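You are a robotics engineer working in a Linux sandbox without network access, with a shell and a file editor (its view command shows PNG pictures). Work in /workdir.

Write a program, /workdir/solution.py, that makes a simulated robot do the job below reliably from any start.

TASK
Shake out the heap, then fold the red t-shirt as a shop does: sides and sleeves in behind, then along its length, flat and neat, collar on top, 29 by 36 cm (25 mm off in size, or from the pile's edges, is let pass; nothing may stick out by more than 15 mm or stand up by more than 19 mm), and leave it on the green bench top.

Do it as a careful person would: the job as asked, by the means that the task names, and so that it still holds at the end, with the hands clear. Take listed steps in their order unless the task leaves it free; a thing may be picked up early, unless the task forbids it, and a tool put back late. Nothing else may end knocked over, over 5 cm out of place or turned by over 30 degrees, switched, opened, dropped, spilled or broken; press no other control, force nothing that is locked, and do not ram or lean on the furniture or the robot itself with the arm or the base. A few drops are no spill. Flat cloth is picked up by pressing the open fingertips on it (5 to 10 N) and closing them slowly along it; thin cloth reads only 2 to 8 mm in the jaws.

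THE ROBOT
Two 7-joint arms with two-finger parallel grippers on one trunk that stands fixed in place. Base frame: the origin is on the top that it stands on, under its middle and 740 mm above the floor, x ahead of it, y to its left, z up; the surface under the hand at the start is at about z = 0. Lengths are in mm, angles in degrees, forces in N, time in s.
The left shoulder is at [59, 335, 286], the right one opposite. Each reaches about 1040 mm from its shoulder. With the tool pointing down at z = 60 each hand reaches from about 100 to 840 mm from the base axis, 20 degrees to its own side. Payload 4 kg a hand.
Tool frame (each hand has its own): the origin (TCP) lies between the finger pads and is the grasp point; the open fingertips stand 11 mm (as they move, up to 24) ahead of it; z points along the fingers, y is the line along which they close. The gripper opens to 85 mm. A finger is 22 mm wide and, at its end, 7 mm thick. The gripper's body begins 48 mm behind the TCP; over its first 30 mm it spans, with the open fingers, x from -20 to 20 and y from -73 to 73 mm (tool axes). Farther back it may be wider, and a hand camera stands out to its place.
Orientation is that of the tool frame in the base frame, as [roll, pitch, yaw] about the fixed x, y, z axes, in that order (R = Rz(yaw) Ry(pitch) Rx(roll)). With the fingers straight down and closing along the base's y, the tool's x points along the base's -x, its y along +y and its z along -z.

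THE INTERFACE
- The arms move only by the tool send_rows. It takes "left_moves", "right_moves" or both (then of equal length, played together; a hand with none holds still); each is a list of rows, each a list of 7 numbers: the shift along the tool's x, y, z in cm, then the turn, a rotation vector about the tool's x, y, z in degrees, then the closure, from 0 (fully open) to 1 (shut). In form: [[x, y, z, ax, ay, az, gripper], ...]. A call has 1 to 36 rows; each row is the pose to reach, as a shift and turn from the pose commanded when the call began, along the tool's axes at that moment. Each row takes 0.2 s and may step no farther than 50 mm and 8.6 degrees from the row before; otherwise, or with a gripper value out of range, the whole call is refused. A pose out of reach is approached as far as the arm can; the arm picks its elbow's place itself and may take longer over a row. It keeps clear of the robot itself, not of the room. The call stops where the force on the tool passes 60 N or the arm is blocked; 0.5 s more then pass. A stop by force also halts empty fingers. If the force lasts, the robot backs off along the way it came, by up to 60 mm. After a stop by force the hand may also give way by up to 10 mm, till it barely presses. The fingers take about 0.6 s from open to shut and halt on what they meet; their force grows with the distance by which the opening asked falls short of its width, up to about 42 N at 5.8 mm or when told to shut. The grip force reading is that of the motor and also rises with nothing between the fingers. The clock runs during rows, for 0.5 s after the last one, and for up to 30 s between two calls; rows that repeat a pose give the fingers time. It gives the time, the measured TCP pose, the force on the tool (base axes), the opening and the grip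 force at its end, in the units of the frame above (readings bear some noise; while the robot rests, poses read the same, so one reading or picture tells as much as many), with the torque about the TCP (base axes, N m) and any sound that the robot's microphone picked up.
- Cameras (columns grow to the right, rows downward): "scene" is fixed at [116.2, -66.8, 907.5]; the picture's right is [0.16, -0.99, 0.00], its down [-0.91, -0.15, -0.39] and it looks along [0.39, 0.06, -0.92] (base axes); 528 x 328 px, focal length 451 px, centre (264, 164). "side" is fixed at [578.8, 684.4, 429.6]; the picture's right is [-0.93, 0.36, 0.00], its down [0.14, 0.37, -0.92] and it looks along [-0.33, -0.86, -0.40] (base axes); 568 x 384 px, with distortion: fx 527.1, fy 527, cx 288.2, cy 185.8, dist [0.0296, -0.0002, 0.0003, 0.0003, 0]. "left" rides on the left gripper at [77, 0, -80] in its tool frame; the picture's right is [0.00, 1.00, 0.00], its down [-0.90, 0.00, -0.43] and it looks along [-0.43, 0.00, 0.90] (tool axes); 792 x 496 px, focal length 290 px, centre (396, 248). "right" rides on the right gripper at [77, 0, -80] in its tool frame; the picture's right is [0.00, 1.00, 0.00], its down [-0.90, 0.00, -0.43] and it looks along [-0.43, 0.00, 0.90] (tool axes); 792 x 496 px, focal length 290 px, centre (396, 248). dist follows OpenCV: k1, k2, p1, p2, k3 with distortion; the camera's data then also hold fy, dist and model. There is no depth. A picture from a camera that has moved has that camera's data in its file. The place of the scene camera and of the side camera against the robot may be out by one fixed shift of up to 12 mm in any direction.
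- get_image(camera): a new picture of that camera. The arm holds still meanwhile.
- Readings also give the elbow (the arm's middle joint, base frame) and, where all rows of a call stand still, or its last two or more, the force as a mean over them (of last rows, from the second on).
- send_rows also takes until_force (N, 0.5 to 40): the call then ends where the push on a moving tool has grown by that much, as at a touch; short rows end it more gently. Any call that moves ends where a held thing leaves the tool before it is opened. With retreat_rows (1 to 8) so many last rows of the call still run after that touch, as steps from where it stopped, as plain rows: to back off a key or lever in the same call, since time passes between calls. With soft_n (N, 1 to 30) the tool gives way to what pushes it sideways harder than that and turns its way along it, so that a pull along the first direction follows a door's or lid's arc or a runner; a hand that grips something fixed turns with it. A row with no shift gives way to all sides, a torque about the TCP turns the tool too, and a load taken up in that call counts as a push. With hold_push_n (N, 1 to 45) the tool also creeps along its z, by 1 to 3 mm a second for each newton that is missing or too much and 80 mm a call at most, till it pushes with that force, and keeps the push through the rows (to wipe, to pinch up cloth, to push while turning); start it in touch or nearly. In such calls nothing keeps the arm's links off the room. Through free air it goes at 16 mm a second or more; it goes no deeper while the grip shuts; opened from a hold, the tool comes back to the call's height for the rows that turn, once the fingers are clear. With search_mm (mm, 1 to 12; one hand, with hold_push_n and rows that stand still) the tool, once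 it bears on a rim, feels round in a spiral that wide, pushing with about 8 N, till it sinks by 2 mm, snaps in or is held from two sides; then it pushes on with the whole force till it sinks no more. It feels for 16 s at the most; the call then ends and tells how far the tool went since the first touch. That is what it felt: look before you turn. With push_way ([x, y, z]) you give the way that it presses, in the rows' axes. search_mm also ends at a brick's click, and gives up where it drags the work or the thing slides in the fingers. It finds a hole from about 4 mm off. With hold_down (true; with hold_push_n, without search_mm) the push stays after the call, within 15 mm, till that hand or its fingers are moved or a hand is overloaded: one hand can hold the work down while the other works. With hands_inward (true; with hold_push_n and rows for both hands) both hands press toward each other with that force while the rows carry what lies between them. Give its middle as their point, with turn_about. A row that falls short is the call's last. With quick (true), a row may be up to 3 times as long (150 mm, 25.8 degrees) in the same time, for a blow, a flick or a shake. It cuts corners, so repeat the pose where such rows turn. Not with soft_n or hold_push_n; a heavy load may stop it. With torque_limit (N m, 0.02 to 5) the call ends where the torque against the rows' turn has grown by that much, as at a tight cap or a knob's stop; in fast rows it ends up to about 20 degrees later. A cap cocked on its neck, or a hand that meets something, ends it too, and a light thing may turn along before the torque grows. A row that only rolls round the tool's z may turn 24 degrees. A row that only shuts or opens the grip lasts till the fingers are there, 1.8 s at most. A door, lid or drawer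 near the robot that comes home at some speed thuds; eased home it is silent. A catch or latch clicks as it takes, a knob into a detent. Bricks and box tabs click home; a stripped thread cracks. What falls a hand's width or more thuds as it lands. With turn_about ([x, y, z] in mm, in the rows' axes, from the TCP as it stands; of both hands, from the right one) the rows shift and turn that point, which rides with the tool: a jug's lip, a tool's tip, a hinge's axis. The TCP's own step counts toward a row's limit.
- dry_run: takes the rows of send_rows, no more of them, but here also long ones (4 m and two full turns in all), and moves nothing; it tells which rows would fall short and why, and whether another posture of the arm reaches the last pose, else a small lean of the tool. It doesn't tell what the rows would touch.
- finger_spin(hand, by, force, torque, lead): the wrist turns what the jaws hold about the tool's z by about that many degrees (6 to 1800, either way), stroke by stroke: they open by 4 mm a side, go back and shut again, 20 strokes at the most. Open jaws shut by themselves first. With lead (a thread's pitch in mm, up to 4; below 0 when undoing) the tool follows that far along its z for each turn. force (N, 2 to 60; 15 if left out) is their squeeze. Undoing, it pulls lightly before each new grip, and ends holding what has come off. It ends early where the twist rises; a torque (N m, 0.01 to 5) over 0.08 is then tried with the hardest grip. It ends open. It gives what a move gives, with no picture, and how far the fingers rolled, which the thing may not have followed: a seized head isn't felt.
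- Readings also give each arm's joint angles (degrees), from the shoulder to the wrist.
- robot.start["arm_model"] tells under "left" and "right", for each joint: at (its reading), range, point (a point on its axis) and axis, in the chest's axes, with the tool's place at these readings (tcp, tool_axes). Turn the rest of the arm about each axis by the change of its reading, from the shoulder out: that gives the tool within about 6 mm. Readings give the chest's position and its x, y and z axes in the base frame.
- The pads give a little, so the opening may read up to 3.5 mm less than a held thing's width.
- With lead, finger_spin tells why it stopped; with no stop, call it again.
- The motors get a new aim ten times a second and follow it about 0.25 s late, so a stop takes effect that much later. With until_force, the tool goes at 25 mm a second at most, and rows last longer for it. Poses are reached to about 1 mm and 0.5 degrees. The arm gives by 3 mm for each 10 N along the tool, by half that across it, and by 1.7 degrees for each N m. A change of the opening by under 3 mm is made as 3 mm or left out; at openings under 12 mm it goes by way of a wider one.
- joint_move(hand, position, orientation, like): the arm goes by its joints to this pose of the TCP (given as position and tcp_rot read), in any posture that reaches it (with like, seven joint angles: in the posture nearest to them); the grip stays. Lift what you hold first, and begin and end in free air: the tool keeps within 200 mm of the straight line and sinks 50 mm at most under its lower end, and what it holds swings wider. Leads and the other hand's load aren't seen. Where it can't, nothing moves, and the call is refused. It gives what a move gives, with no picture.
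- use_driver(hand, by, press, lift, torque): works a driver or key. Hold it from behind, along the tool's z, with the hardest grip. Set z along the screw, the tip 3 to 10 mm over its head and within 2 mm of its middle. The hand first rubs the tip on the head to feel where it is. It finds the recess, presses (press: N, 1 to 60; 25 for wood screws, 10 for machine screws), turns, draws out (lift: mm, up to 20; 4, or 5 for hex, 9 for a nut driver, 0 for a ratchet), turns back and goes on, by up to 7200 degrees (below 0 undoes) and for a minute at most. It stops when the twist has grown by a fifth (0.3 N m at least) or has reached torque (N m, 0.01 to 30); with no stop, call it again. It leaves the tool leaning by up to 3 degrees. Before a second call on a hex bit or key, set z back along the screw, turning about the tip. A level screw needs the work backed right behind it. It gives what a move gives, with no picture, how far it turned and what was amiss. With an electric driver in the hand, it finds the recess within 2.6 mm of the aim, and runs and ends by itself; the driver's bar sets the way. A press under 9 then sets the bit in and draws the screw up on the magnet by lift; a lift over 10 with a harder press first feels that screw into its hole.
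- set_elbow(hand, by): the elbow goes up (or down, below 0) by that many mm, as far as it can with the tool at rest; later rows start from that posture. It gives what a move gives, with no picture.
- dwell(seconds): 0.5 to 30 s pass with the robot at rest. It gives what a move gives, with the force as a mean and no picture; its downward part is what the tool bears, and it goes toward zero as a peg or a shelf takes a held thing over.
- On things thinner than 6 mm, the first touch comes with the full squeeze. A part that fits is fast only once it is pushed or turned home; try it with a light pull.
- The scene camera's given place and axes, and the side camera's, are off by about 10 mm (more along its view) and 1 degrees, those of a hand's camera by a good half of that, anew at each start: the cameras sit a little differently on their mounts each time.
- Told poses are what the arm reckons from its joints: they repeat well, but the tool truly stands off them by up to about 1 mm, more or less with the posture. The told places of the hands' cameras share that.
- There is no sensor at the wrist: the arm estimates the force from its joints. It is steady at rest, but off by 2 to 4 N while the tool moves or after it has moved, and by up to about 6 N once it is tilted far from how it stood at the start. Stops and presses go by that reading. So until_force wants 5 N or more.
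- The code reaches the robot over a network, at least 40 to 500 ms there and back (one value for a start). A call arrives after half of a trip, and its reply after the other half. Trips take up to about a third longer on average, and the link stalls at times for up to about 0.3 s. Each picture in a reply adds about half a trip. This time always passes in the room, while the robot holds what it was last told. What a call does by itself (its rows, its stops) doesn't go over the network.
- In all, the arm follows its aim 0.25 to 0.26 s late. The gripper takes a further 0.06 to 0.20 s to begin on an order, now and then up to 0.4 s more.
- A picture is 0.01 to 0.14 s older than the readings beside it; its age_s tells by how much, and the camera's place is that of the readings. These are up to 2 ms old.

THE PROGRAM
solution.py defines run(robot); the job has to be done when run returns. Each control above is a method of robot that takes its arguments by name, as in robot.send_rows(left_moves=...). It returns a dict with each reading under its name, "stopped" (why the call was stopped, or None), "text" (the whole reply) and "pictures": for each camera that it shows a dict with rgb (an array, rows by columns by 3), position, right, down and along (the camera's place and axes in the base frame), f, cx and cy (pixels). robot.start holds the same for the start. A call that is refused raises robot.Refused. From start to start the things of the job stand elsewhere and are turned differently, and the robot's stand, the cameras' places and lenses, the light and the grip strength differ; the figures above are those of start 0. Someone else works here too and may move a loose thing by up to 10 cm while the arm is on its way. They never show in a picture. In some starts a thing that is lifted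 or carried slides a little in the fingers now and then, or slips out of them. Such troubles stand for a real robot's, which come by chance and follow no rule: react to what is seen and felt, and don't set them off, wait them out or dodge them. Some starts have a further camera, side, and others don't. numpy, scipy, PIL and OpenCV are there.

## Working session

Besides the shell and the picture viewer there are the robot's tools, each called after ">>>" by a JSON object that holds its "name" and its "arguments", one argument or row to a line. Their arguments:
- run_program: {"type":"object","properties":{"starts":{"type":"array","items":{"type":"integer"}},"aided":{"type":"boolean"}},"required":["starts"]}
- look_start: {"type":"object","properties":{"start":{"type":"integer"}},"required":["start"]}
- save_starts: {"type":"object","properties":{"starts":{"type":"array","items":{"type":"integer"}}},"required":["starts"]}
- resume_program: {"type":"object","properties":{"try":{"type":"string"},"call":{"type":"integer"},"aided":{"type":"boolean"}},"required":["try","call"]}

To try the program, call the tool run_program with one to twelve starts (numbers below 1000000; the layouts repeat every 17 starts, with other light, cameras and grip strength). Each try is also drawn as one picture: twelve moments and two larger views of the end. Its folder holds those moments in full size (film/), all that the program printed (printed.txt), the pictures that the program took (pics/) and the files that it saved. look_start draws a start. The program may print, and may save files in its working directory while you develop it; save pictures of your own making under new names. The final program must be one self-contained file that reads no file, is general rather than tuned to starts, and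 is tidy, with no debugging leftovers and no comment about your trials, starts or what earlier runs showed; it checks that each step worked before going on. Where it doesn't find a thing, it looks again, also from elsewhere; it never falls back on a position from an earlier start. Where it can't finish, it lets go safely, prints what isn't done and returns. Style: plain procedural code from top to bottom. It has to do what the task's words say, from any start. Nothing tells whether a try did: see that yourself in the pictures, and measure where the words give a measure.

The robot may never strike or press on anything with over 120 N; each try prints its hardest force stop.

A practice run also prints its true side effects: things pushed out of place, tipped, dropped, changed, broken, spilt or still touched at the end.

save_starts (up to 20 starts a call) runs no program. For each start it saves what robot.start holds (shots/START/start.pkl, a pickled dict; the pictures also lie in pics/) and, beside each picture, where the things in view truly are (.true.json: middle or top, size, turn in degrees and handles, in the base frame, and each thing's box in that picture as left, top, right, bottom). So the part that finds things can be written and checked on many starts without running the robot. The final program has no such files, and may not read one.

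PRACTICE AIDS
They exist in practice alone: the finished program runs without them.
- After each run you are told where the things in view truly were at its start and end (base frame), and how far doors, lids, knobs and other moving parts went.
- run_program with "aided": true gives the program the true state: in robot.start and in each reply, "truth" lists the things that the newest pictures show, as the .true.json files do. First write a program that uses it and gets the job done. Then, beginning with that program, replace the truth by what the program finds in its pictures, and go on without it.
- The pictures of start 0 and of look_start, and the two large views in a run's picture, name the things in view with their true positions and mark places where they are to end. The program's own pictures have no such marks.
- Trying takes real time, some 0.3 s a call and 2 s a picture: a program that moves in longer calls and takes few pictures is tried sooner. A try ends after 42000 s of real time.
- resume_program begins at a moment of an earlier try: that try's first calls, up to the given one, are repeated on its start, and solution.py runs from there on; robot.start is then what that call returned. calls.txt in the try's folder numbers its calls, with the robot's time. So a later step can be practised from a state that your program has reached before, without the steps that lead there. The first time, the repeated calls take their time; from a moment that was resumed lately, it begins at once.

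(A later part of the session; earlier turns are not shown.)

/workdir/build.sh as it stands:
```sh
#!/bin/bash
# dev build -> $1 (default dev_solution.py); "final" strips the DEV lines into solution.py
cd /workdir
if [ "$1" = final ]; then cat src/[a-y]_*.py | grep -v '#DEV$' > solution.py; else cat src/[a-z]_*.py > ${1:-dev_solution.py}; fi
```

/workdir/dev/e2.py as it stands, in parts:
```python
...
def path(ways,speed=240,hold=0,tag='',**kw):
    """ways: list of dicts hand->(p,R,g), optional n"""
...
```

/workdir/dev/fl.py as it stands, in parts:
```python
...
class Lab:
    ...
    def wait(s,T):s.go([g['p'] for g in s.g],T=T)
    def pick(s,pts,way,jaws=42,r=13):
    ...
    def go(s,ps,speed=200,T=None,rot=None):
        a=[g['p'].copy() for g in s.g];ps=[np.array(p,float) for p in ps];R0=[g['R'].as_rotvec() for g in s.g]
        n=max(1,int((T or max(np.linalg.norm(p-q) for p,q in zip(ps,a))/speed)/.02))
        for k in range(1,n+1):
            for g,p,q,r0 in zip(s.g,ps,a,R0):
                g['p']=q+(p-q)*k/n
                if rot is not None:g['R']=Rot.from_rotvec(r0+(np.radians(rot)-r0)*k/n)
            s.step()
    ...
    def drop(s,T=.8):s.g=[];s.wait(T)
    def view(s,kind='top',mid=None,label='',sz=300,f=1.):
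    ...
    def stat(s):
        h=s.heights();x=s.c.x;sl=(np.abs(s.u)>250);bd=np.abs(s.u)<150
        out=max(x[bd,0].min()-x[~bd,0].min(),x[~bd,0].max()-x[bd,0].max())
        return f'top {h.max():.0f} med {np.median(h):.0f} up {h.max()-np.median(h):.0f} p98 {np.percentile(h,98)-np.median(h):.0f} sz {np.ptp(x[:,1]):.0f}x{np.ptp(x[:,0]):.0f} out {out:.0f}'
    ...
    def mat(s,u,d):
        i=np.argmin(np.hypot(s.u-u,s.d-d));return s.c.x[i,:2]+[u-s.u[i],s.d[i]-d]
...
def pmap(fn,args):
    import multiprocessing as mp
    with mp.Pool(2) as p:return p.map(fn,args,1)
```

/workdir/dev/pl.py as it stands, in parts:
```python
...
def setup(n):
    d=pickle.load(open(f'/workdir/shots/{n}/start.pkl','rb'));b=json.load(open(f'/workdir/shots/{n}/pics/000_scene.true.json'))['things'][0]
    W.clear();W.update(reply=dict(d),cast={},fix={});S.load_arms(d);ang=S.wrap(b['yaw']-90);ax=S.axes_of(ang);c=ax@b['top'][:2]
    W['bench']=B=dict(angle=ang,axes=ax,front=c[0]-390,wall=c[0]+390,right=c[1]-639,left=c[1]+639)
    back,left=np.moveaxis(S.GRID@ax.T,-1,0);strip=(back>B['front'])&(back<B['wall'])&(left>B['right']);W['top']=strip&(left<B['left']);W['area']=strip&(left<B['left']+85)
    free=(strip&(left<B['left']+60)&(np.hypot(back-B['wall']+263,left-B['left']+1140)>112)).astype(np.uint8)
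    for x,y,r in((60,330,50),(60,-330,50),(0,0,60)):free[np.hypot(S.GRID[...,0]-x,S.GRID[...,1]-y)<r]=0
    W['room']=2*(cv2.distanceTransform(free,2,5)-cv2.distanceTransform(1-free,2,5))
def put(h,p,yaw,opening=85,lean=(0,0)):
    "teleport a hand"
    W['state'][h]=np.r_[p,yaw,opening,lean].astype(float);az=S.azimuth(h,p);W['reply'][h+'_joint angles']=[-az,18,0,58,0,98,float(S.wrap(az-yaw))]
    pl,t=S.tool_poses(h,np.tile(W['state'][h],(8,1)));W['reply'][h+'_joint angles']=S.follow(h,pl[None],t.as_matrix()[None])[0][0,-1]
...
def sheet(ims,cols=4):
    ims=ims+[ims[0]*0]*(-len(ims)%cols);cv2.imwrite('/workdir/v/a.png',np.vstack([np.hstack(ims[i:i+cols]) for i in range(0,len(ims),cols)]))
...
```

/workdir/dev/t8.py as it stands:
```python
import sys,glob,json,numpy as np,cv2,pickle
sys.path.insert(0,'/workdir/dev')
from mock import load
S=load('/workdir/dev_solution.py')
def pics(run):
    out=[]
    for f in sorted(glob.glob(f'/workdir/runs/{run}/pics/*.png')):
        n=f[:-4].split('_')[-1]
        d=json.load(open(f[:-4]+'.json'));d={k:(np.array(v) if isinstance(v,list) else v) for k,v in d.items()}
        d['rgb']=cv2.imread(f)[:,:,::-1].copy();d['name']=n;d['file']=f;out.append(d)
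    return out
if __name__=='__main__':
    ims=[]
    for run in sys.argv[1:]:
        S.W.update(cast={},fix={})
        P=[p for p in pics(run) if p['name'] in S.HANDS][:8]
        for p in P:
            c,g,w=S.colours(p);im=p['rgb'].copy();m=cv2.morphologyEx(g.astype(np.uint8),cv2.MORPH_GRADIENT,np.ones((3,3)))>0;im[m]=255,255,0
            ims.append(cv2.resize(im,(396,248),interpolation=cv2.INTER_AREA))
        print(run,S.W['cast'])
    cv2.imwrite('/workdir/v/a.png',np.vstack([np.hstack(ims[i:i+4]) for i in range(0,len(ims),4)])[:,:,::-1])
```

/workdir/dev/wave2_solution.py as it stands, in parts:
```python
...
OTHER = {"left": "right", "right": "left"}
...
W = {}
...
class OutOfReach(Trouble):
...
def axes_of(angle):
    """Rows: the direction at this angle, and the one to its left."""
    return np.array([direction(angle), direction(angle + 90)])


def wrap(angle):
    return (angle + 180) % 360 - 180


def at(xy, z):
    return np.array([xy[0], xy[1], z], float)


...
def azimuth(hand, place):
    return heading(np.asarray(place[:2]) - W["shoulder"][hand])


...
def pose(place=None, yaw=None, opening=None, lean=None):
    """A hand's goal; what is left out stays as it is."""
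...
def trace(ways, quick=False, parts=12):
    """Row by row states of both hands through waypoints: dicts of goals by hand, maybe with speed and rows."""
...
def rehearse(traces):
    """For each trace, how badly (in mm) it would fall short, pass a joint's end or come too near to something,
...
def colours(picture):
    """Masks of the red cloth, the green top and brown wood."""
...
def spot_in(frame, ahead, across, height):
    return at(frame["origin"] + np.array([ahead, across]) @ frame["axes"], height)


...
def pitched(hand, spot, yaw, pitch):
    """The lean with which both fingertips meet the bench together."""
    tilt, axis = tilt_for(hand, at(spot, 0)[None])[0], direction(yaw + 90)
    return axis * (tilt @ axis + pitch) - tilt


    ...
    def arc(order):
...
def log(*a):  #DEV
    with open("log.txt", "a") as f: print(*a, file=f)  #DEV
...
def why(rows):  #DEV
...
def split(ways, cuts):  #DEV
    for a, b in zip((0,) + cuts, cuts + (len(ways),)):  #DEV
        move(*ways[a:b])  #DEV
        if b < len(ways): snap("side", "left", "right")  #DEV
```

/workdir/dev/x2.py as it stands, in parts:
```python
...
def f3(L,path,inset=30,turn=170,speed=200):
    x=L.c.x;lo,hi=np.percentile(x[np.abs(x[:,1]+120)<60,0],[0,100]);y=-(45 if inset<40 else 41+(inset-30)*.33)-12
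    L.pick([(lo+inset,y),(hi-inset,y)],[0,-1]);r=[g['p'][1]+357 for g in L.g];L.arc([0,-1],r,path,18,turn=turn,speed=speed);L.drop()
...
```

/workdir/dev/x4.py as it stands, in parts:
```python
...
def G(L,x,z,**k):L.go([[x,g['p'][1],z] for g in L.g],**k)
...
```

```bash
cd /workdir/dev; cat > x5.py <<'E'
from x2 import *
from x4 import flat,G
def lay(L,ext,D):
    L.pick([(-7,-64),(-12,-656)],[0,1],r=12)
    # body toward the robot at pick-up: mirror so the flap lands on top
    L.go([[250,g['p'][1],590] for g in L.g],speed=250);L.wait(1)
    if ext<500:
        t=2*ext-500;G(L,t-15,590);L.wait(.5);G(L,t-15,515);G(L,D,D-45)
    else:G(L,D,560);G(L,D,D-60)
    L.view('hem',mid=(250,-340,100),f=.7);G(L,100,45);G(L,10,7,speed=130);L.drop()
def low(L,h=.27):f3(L,((h*1.2,h),(2-h*1.3,h),(2,0)),38)
def job(a):
    k,ext,D,pt=a
    L=Lab(**k);c=L.c;c.x=f4(np.c_[-(L.u+145),-L.d,c.h*1.1-c.P[:,2]*c.h*.55+c.h]);c.x[:,0]-=0;c.v*=0;L.wait(.3)
    L.pick([(7,-64),(12,-656)],[0,1],r=12);L.go([[250,g['p'][1],590] for g in L.g],speed=250);L.wait(1)
    if ext<500:
        t=2*ext-500;G(L,t-15,590);L.wait(.5);G(L,t-15,515);G(L,D,D-45)
    else:G(L,D,560);G(L,D,D-60)
    L.view('hem',mid=(250,-340,100),f=.7);G(L,100,45);G(L,10,7,speed=130);L.drop();L.view(f=.65,label=f'{ext} {D} max {L.c.x[:,0].max():.0f} min {L.c.x[:,0].min():.0f}')
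    x0=np.percentile(L.c.x[:,0],.5);pts=[L.mat(*pt),L.mat(228,658)];L.pick(pts,[-1,0]);L.arc([-1,0],[g['p'][0]-283-x0 for g in L.g],((1,.75),(2,0)),12,turn=170 if ext>500 else 100);L.drop();L.view(f=.65,label=L.stat())
    low(L);L.view(label=L.stat());L.view('h');return L.ims,str(a)+L.stat()
if __name__=='__main__':
    A=dict(bend=.0005,comp=.007,h=2.6,muc=.5,mut=.6);B=dict(bend=.0005,comp=.011,h=2.6,muc=.7,mut=.8)
    R=pmap(job,[(A,511,560,(338,188)),(A,420,430,(255,125)),(B,420,430,(255,125)),(A,450,460,(285,140))]);sheet([[cv2.resize(i,(260,260),interpolation=cv2.INTER_AREA) for i in a] for a,_ in R]);print('\n'.join(o for _,o in R))
E
time OMP_NUM_THREADS=1 python3 x5.py
```

```text
({'bend': 0.0005, 'comp': 0.007, 'h': 2.6, 'muc': 0.5, 'mut': 0.6}, 511, 560, (338, 188))top 31 med 17 up 14 p98 10 sz 347x338 out 40
({'bend': 0.0005, 'comp': 0.007, 'h': 2.6, 'muc': 0.5, 'mut': 0.6}, 420, 430, (255, 125))top 34 med 15 up 20 p98 15 sz 351x328 out 35
({'bend': 0.0005, 'comp': 0.011, 'h': 2.6, 'muc': 0.7, 'mut': 0.8}, 420, 430, (255, 125))top 42 med 20 up 22 p98 19 sz 332x342 out 37
({'bend': 0.0005, 'comp': 0.007, 'h': 2.6, 'muc': 0.5, 'mut': 0.6}, 450, 460, (285, 140))top 32 med 15 up 17 p98 14 sz 356x351 out 51
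real	0m38.815s
user	1m12.856s
sys	0m0.193s
```

View /workdir/v/a.png

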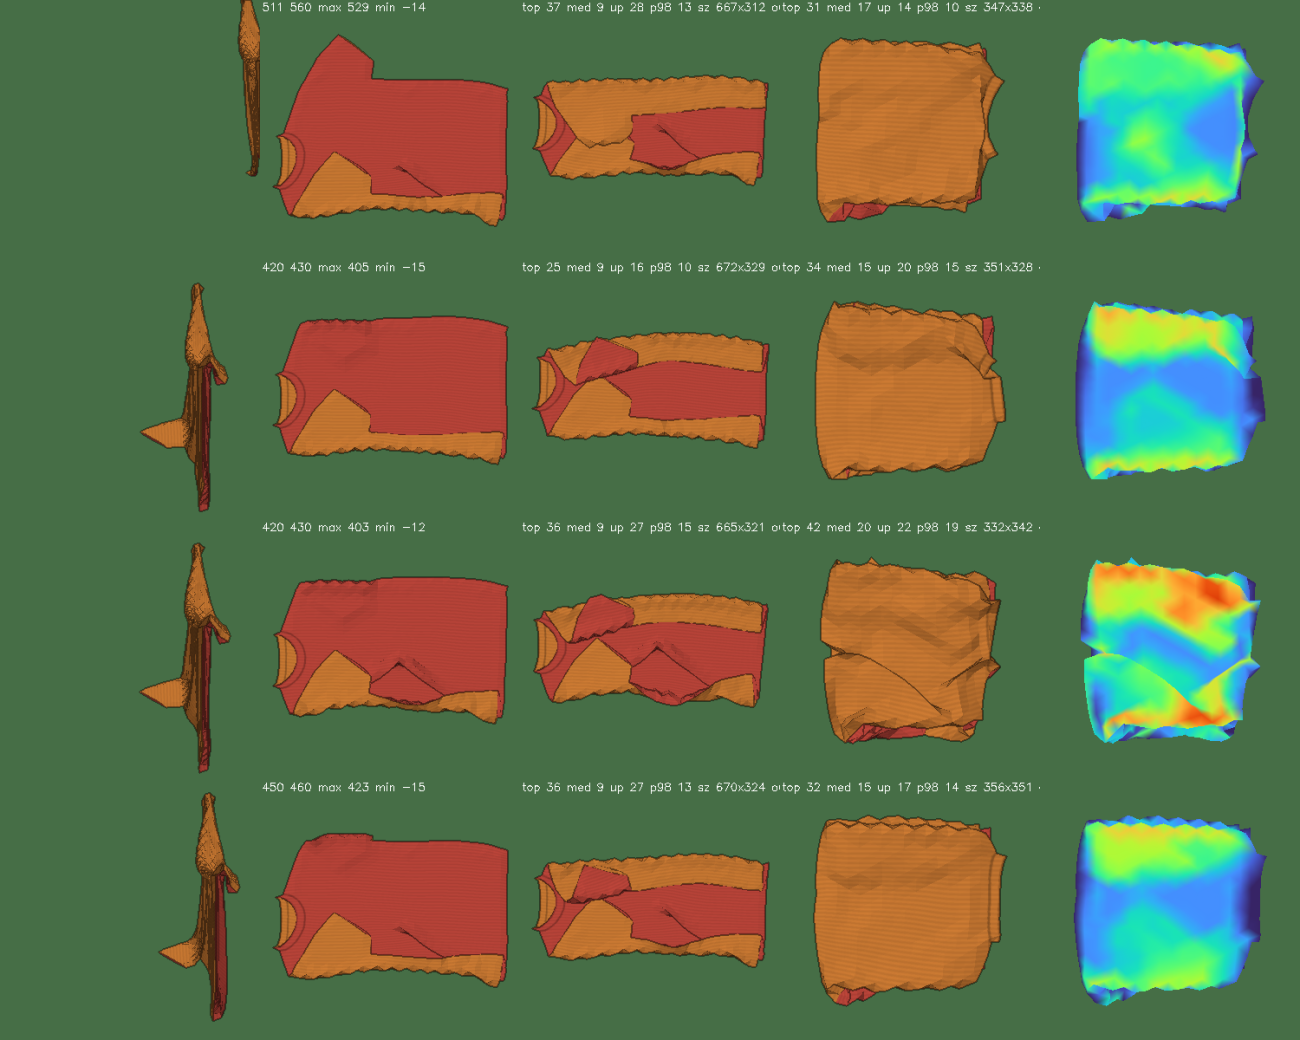

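```bash
cd /workdir; ./build.sh; cat > dev/x6.py <<'E'
from pl import *
import itertools,multiprocessing as mp
def f3risk(o,ang,collar,ins=38):
    f=dict(origin=np.array(o,float),axes=S.axes_of(ang));best=(999,'')
    for near in S.HANDS:
        lat={near:ins,S.OTHER[near]:286-ins}
        for fl in itertools.product((0,180),repeat=2):
            yaws={}
            for h,q in zip(S.HANDS,fl):
                p=S.spot_in(f,lat[h],collar*311,0);az=S.azimuth(h,S.spot_in(f,lat[h],0,0));yaws[h]=az+S.wrap(ang+q-az)
                put(h,S.at(p,110),yaws[h],42,S.pitched(h,p[:2],yaws[h],0))
            g=lambda a,z,op,lean=None:{h:S.pose(S.spot_in(f,lat[h],collar*a,z),None,op,lean) for h in S.HANDS}
            ways=[g(311,0,42),g(290,16,0),g(190,85,0,(0,0)),g(-180,85,0),g(-291,22,0),g(-350,26,42),g(-350,110,42)]
            t=S.trace(ways);r=S.rehearse([t])[0][0]
            if r<best[0]:best=(r,near[0],fl,S.why(t) if r else '')
    return best
def row(a):
    x,ang=a;setup(0);del W['bench'];return [f3risk((x,y),ang,1) for y in Y]
Y=range(-280,281,56)
if __name__=='__main__':
    for ang in(0,):
        X=(90,115,140,165,190,240)
        with mp.Pool(2) as p:R=p.map(row,[(x,ang) for x in X])
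        print('angle',ang,'collar left; y =',list(Y))
        for x,r in zip(X,R):print(x,' '.join(f'{b[0]:4.0f}{b[1]}' for b in r))
        for k in(1,2,3,5,7):print(Y[k],R[1][k])
E
cd dev; time OMP_NUM_THREADS=1 python3 x6.py
```

```text
angle 0 collar left; y = [-280, -224, -168, -112, -56, 0, 56, 112, 168, 224, 280]
90  128l  136l  168l  230l  166l  182r  171r  190r  397r  450r  540r
115   98l   93l  109l  139l  107l  161l  165r  171r  387r  459r  711r
140   69l   68l   66l   74l   65l   84l  147r  157r  317r  445r  605l
165   39l   32l   31l   40l   26l   59l  136r  148r  506r  659l  556l
190    9l   10l   11l   13l   11l   45l   93r  184r  510r  595r  773l
240    0l    0l    0l    0l    0l    1r   12r  322l  450r  594r  651r
-224 (np.float64(93.34618825385141), 'l', (0, 0), 'left joint 4 3 row 1 at [153, 87, 36, 0, 42, -2, 0]; left room -24 row 19 at [153, -574, 26, 0, 42, 0, 0]; arms -38 row/balls [16, 10, 17] at [153, -478, 43, 0, 0, 0, 0] [363, -478, 43, 0, 0, 0, 0]')
-168 (np.float64(108.72378727818725), 'l', (0, 0), 'left short 10 row 3 at [153, 122, 16, 0, 0, -10, 0] q [41, 29, -25, 145, 46, 11, -108]; left joint 4 0 row 0 at [153, 143, 74, 0, 42, -10, 0]; left room -23 row 14 at [153, -348, 85, 0, 0, 0, 0]; arms -46 row/balls [16, 10, 17] at [153, -422, 43, 0, 0, 0, 0] [363, -422, 43, 0, 0, 0, 0]')
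-112 (np.float64(139.1159143791039), 'l', (0, 0), 'left short 31 row 2 at [153, 199, 0, 0, 42, -16, 0] q [1, 45, -53, 145, 66, 29, -113]; left joint 4 0 row 0 at [153, 199, 74, 0, 42, -16, 0]; left room -26 row 15 at [153, -329, 64, 0, 0, 0, 0]; arms -52 row/balls [17, 10, 17] at [153, -403, 22, 0, 0, 0, 0] [363, -403, 22, 0, 0, 0, 0]')
0 (np.float64(160.51229762843758), 'l', (0, 0), 'left joint 4 4 row 4 at [153, 271, 29, 0, 0, -5, 0]; left room -25 row 19 at [153, -320, 24, 0, 21, 0, 0]; right short 36 row 20 at [363, -350, 26, 0, 42, 0, 0] q [-175, -29, -175, 132, 8, 19, -8]; right joint 3 0 row 0 at [363, 311, 73, 0, 42, -2, 0]; arms -69 row/balls [2, 10, 9] at [153, 311, 0, 0, 42, -7, 0] [363, 311, 0, 0, 42, -2, 0]')
112 (np.float64(171.02915501662505), 'r', (0, 0), 'right short 31 row 3 at [153, 402, 16, 0, 0, -10, 0] q [-98, -84, -66, 2, -114, 100, -82]; right joint 4 0 row 0 at [153, 423, 73, 0, 42, -10, 0]; right room -54 row 14 at [153, -68, 85, 0, 0, 0, 0]; arms -56 row/balls [4, 17, 11] at [363, 368, 39, 0, 0, 0, 0] [153, 368, 39, 0, 0, -7, 0]')
real	0m8.613s
user	0m16.015s
sys	0m0.204s
```

```bash
cd /workdir/dev; cat > x7.py <<'E'
from x6 import *
def row(a):
    x,ang,col=a;setup(0);del W['bench'];return [f3risk(np.array([x,y])@S.axes_of(ang),ang,col) for y in Y]
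Y=range(-180,481,60)
if __name__=='__main__':
    for ang in(-15,-30,-45):
        X=(0,40,80,120,160,200)
        with mp.Pool(2) as p:R=[p.map(row,[(x,ang,col) for x in X]) for col in(1,-1)]
        print('angle',ang,'collar left | right; across =',list(Y))
        for k,x in enumerate(X):print(f'{x:3}',' | '.join(' '.join(f'{min(b[0],99):2.0f}{b[1]}' for b in r[k]) for r in R))
E
time OMP_NUM_THREADS=1 python3 x7.py
```

```text
angle -15 collar left | right; across = [-180, -120, -60, 0, 60, 120, 180, 240, 300, 360, 420, 480]
  0 99l 99r 99r 99l 99l 99r 99l 99l 99l 99l 99l 99r | 99r 99r 98l 99l 99l 99l 99l 99r 99r 99r 99r 99l
 40 99l 99l 99r 99l 99l 99r 99r 99r 99l 99l 99r 99l | 99r 99r 95l 99l 99l 78l 82l 99l 99l 98l 99l 99r
 80 99r 99r 85r 99r 99r 99l 99l 99l 99r 99l 99l 99l | 99r 99l 99l 99l 99l 52l 18l 27l 41l 35l 99l 99l
120 99l 99l 99l 99l 99r 55r 99r 99r 99l 99r 99l 99r | 99l 99l 99l 99l 99l 40l  0l  0l  0l 14l 99r 99r
160 99l 99l 99l 99r 99l 99r 99r 99l 99l 99r 99r 99l | 99l 99l 99l 99r 99l 27l  0l  0l  0l 21l 99l 99r
200 99l 94r 93r 90r 64l 99r 99r 99r 99r 99l 99l 99r | 99l 99l 99l 99r 73l 12l  0l  0l  0l  2r 68r 99r
angle -30 collar left | right; across = [-180, -120, -60, 0, 60, 120, 180, 240, 300, 360, 420, 480]
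  0 99r 99l 99l 99l 99l 99l 93l 99l 99r 99l 99l 99l | 99r 99r 99r 99l 99l 99l 99r 99r 99r 99r 69l 99l
 40 58l 63l 52l 41l 27l 22l 54l 99l 99r 99r 99r 99l | 99r 99l 99r 99l 31l 50l 99r 99l 79l 37l 11l 99r
 80 48l 50l 61l 51l 61r 43r 99r 99r 99l 99l 99l 99l | 99r 99l 99r 99l 43l 16l 14l 13l 22l  7l  9l 97l
120 99l 99l 99l 99r 99r 86l 99r 99r 99r 99l 99l 99r | 99l 99r 99l 99l 99l 56l  3l  1l  0l  0l 13l 99r
160 99l 99l 99l 99l 99l 99r 99r 99r 99r 99r 99r 99r | 99l 99l 99l 99l 99l 99l 10l  0l  0l  0l 72r 94r
200 99l 99l 99r 99r 99r 99r 99r 99l 99r 99r 99l 99l | 99l 99l 99l 99l 99r 99l 19l  0l  0l  0l 16r 97r
angle -45 collar left | right; across = [-180, -120, -60, 0, 60, 120, 180, 240, 300, 360, 420, 480]
  0 99r 99r 99l 99r 99r 99r 99l 99r 99r 99r 99r 99r | 99l 99l 99l 99l 99l 99l 99r 99r 99r 72r 63r 19l
 40 99r 99r 99l 99l 99l 99l 88l 99r 99r 99r 99r 99r | 99l 99l 99l 99l 99l 99l 99r 99r 78r 92r 53l 11l
 80 99r 99l 99l 83l 71l 39l 22l 23l 99l 99r 99r 99r | 99l 99l 99l 99l 99l 31l 48l 99r 83r 23l  4l  4l
120 99l 71l 56l 48l 48l 48l 43l 74l 99r 99r 99r 99r | 99l 99l 99l 99l 99l 30l 18l 31l 15l  0l  0l  5l
160 99l 81l 75l 83l 83l 99l 84l 99l 99l 99l 99r 99l | 99l 99l 99l 74l 99l 66l 38l  5l  3l  0l  0l  7l
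200 99l 99l 99l 99l 99l 99l 99l 99l 99l 99r 99r 99r | 99r 99l 99l 99l 99r 99l 99l 10l  0l  0l  0l 10l
real	0m54.221s
user	1m44.240s
sys	0m0.676s
```

```bash
cd /workdir; cat dev/t11.py; cat dev/ed.py; ls runs/010_start5 runs/010_start5/pics | head -80 | tr '\n' ' '
```

```text
import sys; sys.path.insert(0,'/workdir/dev')
from t10 import *
def frames(L):
    F={}
    for c,d in re.findall(r'^frame (-?1) (\{.*\})',L,re.M):
        d=ast.literal_eval(d);d.update(origin=np.array(d['origin'],float),axes=S.axes_of(d['angle']),collar=int(c));F[int(c)]=d
    return F
def states(run):
    P,L=setup(run);F=frames(L);ks=sorted(P);scene=sorted(int(f.split('/')[-1][:3]) for f in glob.glob(f'/workdir/runs/{run}/pics/*_scene.png'))
    for k in scene:
        j=[a for a in ks if k-4<a<k]
        if len(j)>=2 and k>0 and P[j[-1]]['position'][2]>400 and abs(P[j[-1]]['along'][2])>.7 and j[-1]-j[-2]==1:
            pp=[P[j[-2]],P[j[-1]]];m=S.shirt_mask(pp)
            if m is None:continue
            o=S.outline_of(m);f=min(F.values(),key=lambda f:abs(np.percentile(S.depth_in(f,o),3))+abs((o.mean(0)-f['origin'])@f['axes'][1])/3)
            yield k,pp,m,f
def draw(pp,m,f,lines=(),dots=(),txt=''):
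    im=S.topview(pp);px=lambda p:np.round((np.asarray(p)[...,::-1]-S.CORNER[::-1])/S.CELL).astype(np.int32)
    for l,col in zip(lines,[(255,255,0),(0,255,255),(255,255,255)]):cv2.polylines(im,[px(l)],True,col)
    for d in dots:cv2.circle(im,tuple(px(d[:2]).tolist()),4,(255,255,255),1)
    cx,cy=S.cell_of(S.spot_in(f,230,0,0)[:2]);im=np.ascontiguousarray(im[cx-170:cx+170,cy-250:cy+250][::-1,::-1,::-1]);cv2.putText(im,txt,(2,14),0,.5,(255,255,255));return im
def sheet(ims,cols=3,out='/workdir/v/a.png'):
    ims=ims+[ims[0]*0]*(-len(ims)%cols);cv2.imwrite(out,np.vstack([np.hstack(ims[i:i+cols]) for i in range(0,len(ims),cols)]))
if __name__=='__main__':
    ims=[]
    for run in sys.argv[1:]:
        for k,pp,m,f in states(run):
            S.log=lambda *a:print(run,k,*a);sh=S.read_shirt(m,f)
            if sh:S.folded_edge(sh,f);S.front_is_up(sh,pp)
            ims.append(draw(pp,m,f,[S.outline_of(m)]+([S.placed(sh['fit'],S.OUTLINE)] if sh else []),[q for q,ok in [S.locate(sh,p*[sd,1]) for sd in (1,-1) for p in (S.SHOULDER_GRIP,S.HEM_GRIP)] if ok>.5] if sh else [],txt=f'{run} {k}'))
    sheet(ims)
def sub(p,*pairs):
    p='/workdir/src/'+p;s=open(p).read()
    for a,b in pairs:
        assert a in s,a
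        s=s.replace(a,b)
    open(p,'w').write(s)
def fn(p,name,new):
    "replace a whole top-level function"
    import re
    p='/workdir/src/'+p;s=open(p).read();m=re.search(r'^def '+name+r'\(.*?(?=\n\n\n|\n*\Z)',s,re.S|re.M);assert m,name
    open(p,'w').write(s[:m.start()]+new.strip('\n')+s[m.end():])
runs/010_start5: calls.txt film film.png log.txt pics printed.txt s01.jpg s02.jpg s03.jpg s04.jpg s05.jpg s06.jpg s07.jpg s08.jpg s09.jpg s10.jpg s11.jpg s12.jpg s13.jpg s14.jpg s15.jpg solution.py  runs/010_start5/pics: 000_left.json 000_left.png 000_right.json 000_right.png 000_scene.json 000_scene.png 000_side.json 000_side.png 004_left.json 004_left.png 005_right.json 005_right.png 008_left.json 008_left.png 009_right.json 009_right.png 011_left.json 011_left.png 012_right.json 012_right.png 016_left.json 016_left.png 024_right.json 024_right.png 026_right.json 026_right.png 037_left.json 037_left.png 039_left.json 039_left.png 050_right.json 050_right.png 052_right.json 052_right.png 068_left.json 068_left.png 069_right.json 069_right.png 070_side.json 070_side.png 071_scene.json 071_scene.png 074_left.json 074_left.png 075_right.json 075_right.png 079_left.json 079_left.png 086_right.json 086_right.png 088_right.json 088_right.png 097_left.json 097_left.png 099_left.json 
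```

```bash
cd /workdir; cat dev/t10.py; cat > dev/t13.py <<'E'
import sys; sys.path.insert(0,'/workdir/dev')
from t10 import *
ims=[]
for run,k in [a.split(':') for a in sys.argv[1:]]:
    P,L=setup(run);p=P[int(k)];c,g,w=S.colours(p);rgb=np.asarray(p['rgb']);f=cv2.GaussianBlur(rgb.astype(np.float32),(0,0),.7)+4
    r,b=np.log(f[...,0]/f[...,1])-W['cast'][p['name']][0],np.log(f[...,2]/f[...,1])-W['cast'][p['name']][1]
    h=np.histogram2d(b[p['free']],r[p['free']],(496,300),((-1.5,1),(-.5,2.5)))[0];h=cv2.applyColorMap(np.uint8(np.clip(np.log1p(cv2.GaussianBlur(h,(0,0),1))*60,0,255)),cv2.COLORMAP_TURBO)
    cv2.line(h,(115,0),(115,495),(255,255,255));cv2.line(h,(0,266),(300,266),(255,255,255))
    ims.append(np.hstack([rgb[...,::-1],np.uint8(np.dstack([w,g,c])*255),h]))
cv2.imwrite('/workdir/v/a.png',cv2.resize(np.vstack(ims),None,fx=.62,fy=.62,interpolation=cv2.INTER_AREA))
E
python3 dev/t13.py 010_start5:68 010_start5:69 010_start13:9 2>&1 | tail -3
```

```text
import sys,re; sys.path.insert(0,'/workdir/dev')
from t8 import *
import ast
def setup(run):
    L=open(f'/workdir/runs/{run}/log.txt').read();S.log=lambda *a:None
    x=np.array(ast.literal_eval(re.search(r'^bench (\[.*?\])',L,re.M).group(1)))
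    S.W.clear();S.W.update(cast={},fix=dict(zip(S.HANDS,x[5:].reshape(2,6))),state={h:np.array([0,0,0,0,85.]) for h in S.HANDS},shoulder={'left':np.array([60,330.]),'right':np.array([60,-330.])},reply={'clock':0})
    S.W['bench']=dict(angle=x[0],axes=S.axes_of(x[0]),front=x[1],wall=x[2],right=x[3],left=x[4])
    P={int(p['file'].split('/')[-1][:3])+(.5 if p['name']=='right' and '000_' in p['file'] else 0):S.labelled(p,p['name']) for p in pics(run) if p['name'] in S.HANDS}
    S.map_room(list(P.values())[:8]);return P,L
def hires(p,x0=100,x1=740,y0=-620,y1=300,s=1):
    X,Y=np.meshgrid(np.arange(x1,x0,-s),np.arange(y1,y0,-s),indexing='ij')
    return S.sample(p,np.ascontiguousarray(p['rgb']),np.dstack([X,Y]).astype(np.float32),2.)
if __name__=='__main__':
    ims=[]
    for a in sys.argv[1:]:
        run,*ks=a.split(':');P,L=setup(run)
        for k in ks:
            im=np.ascontiguousarray(np.uint8(np.clip(hires(P[int(k)])*1.4,0,255)))
            for x in range(100,800,100):
                cv2.putText(im,str(x),(0,740-x),0,.35,(255,255,255))
                for y in range(-600,300,100):cv2.circle(im,(300-y,740-x),1,(255,255,255));cv2.putText(im,str(y),(300-y,10),0,.35,(255,255,255))
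            ims.append(im)
    ims+=[ims[0]*0]*(len(ims)%2)
    cv2.imwrite('/workdir/v/a.png',np.vstack([np.hstack(ims[i:i+2]) for i in range(0,len(ims),2)])[:,:,::-1])
    r,b=np.log(f[...,0]/f[...,1])-W['cast'][p['name']][0],np.log(f[...,2]/f[...,1])-W['cast'][p['name']][1]
                                  ^
NameError: name 'W' is not defined. Did you mean: 'w'?
```

View /workdir/v/a.png

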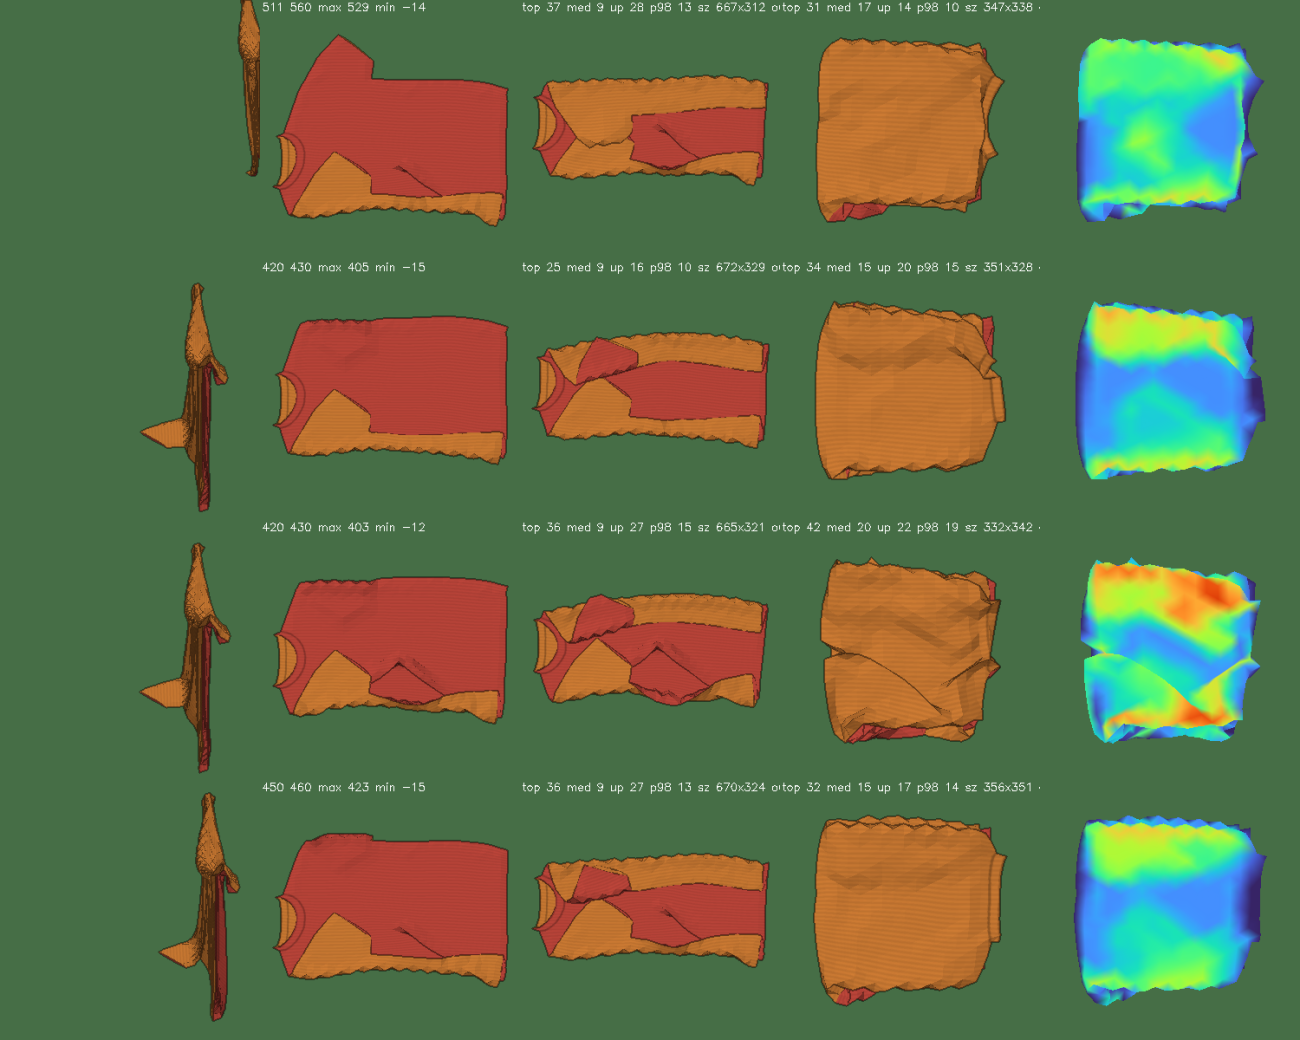

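```bash
cd /workdir; sed -i "s/^ims=\[\]/ims=[];W=S.W/" dev/t13.py; python3 dev/t13.py 010_start5:68 010_start5:69 010_start13:9 2>&1 | tail -3
```

```text
(no output)
```

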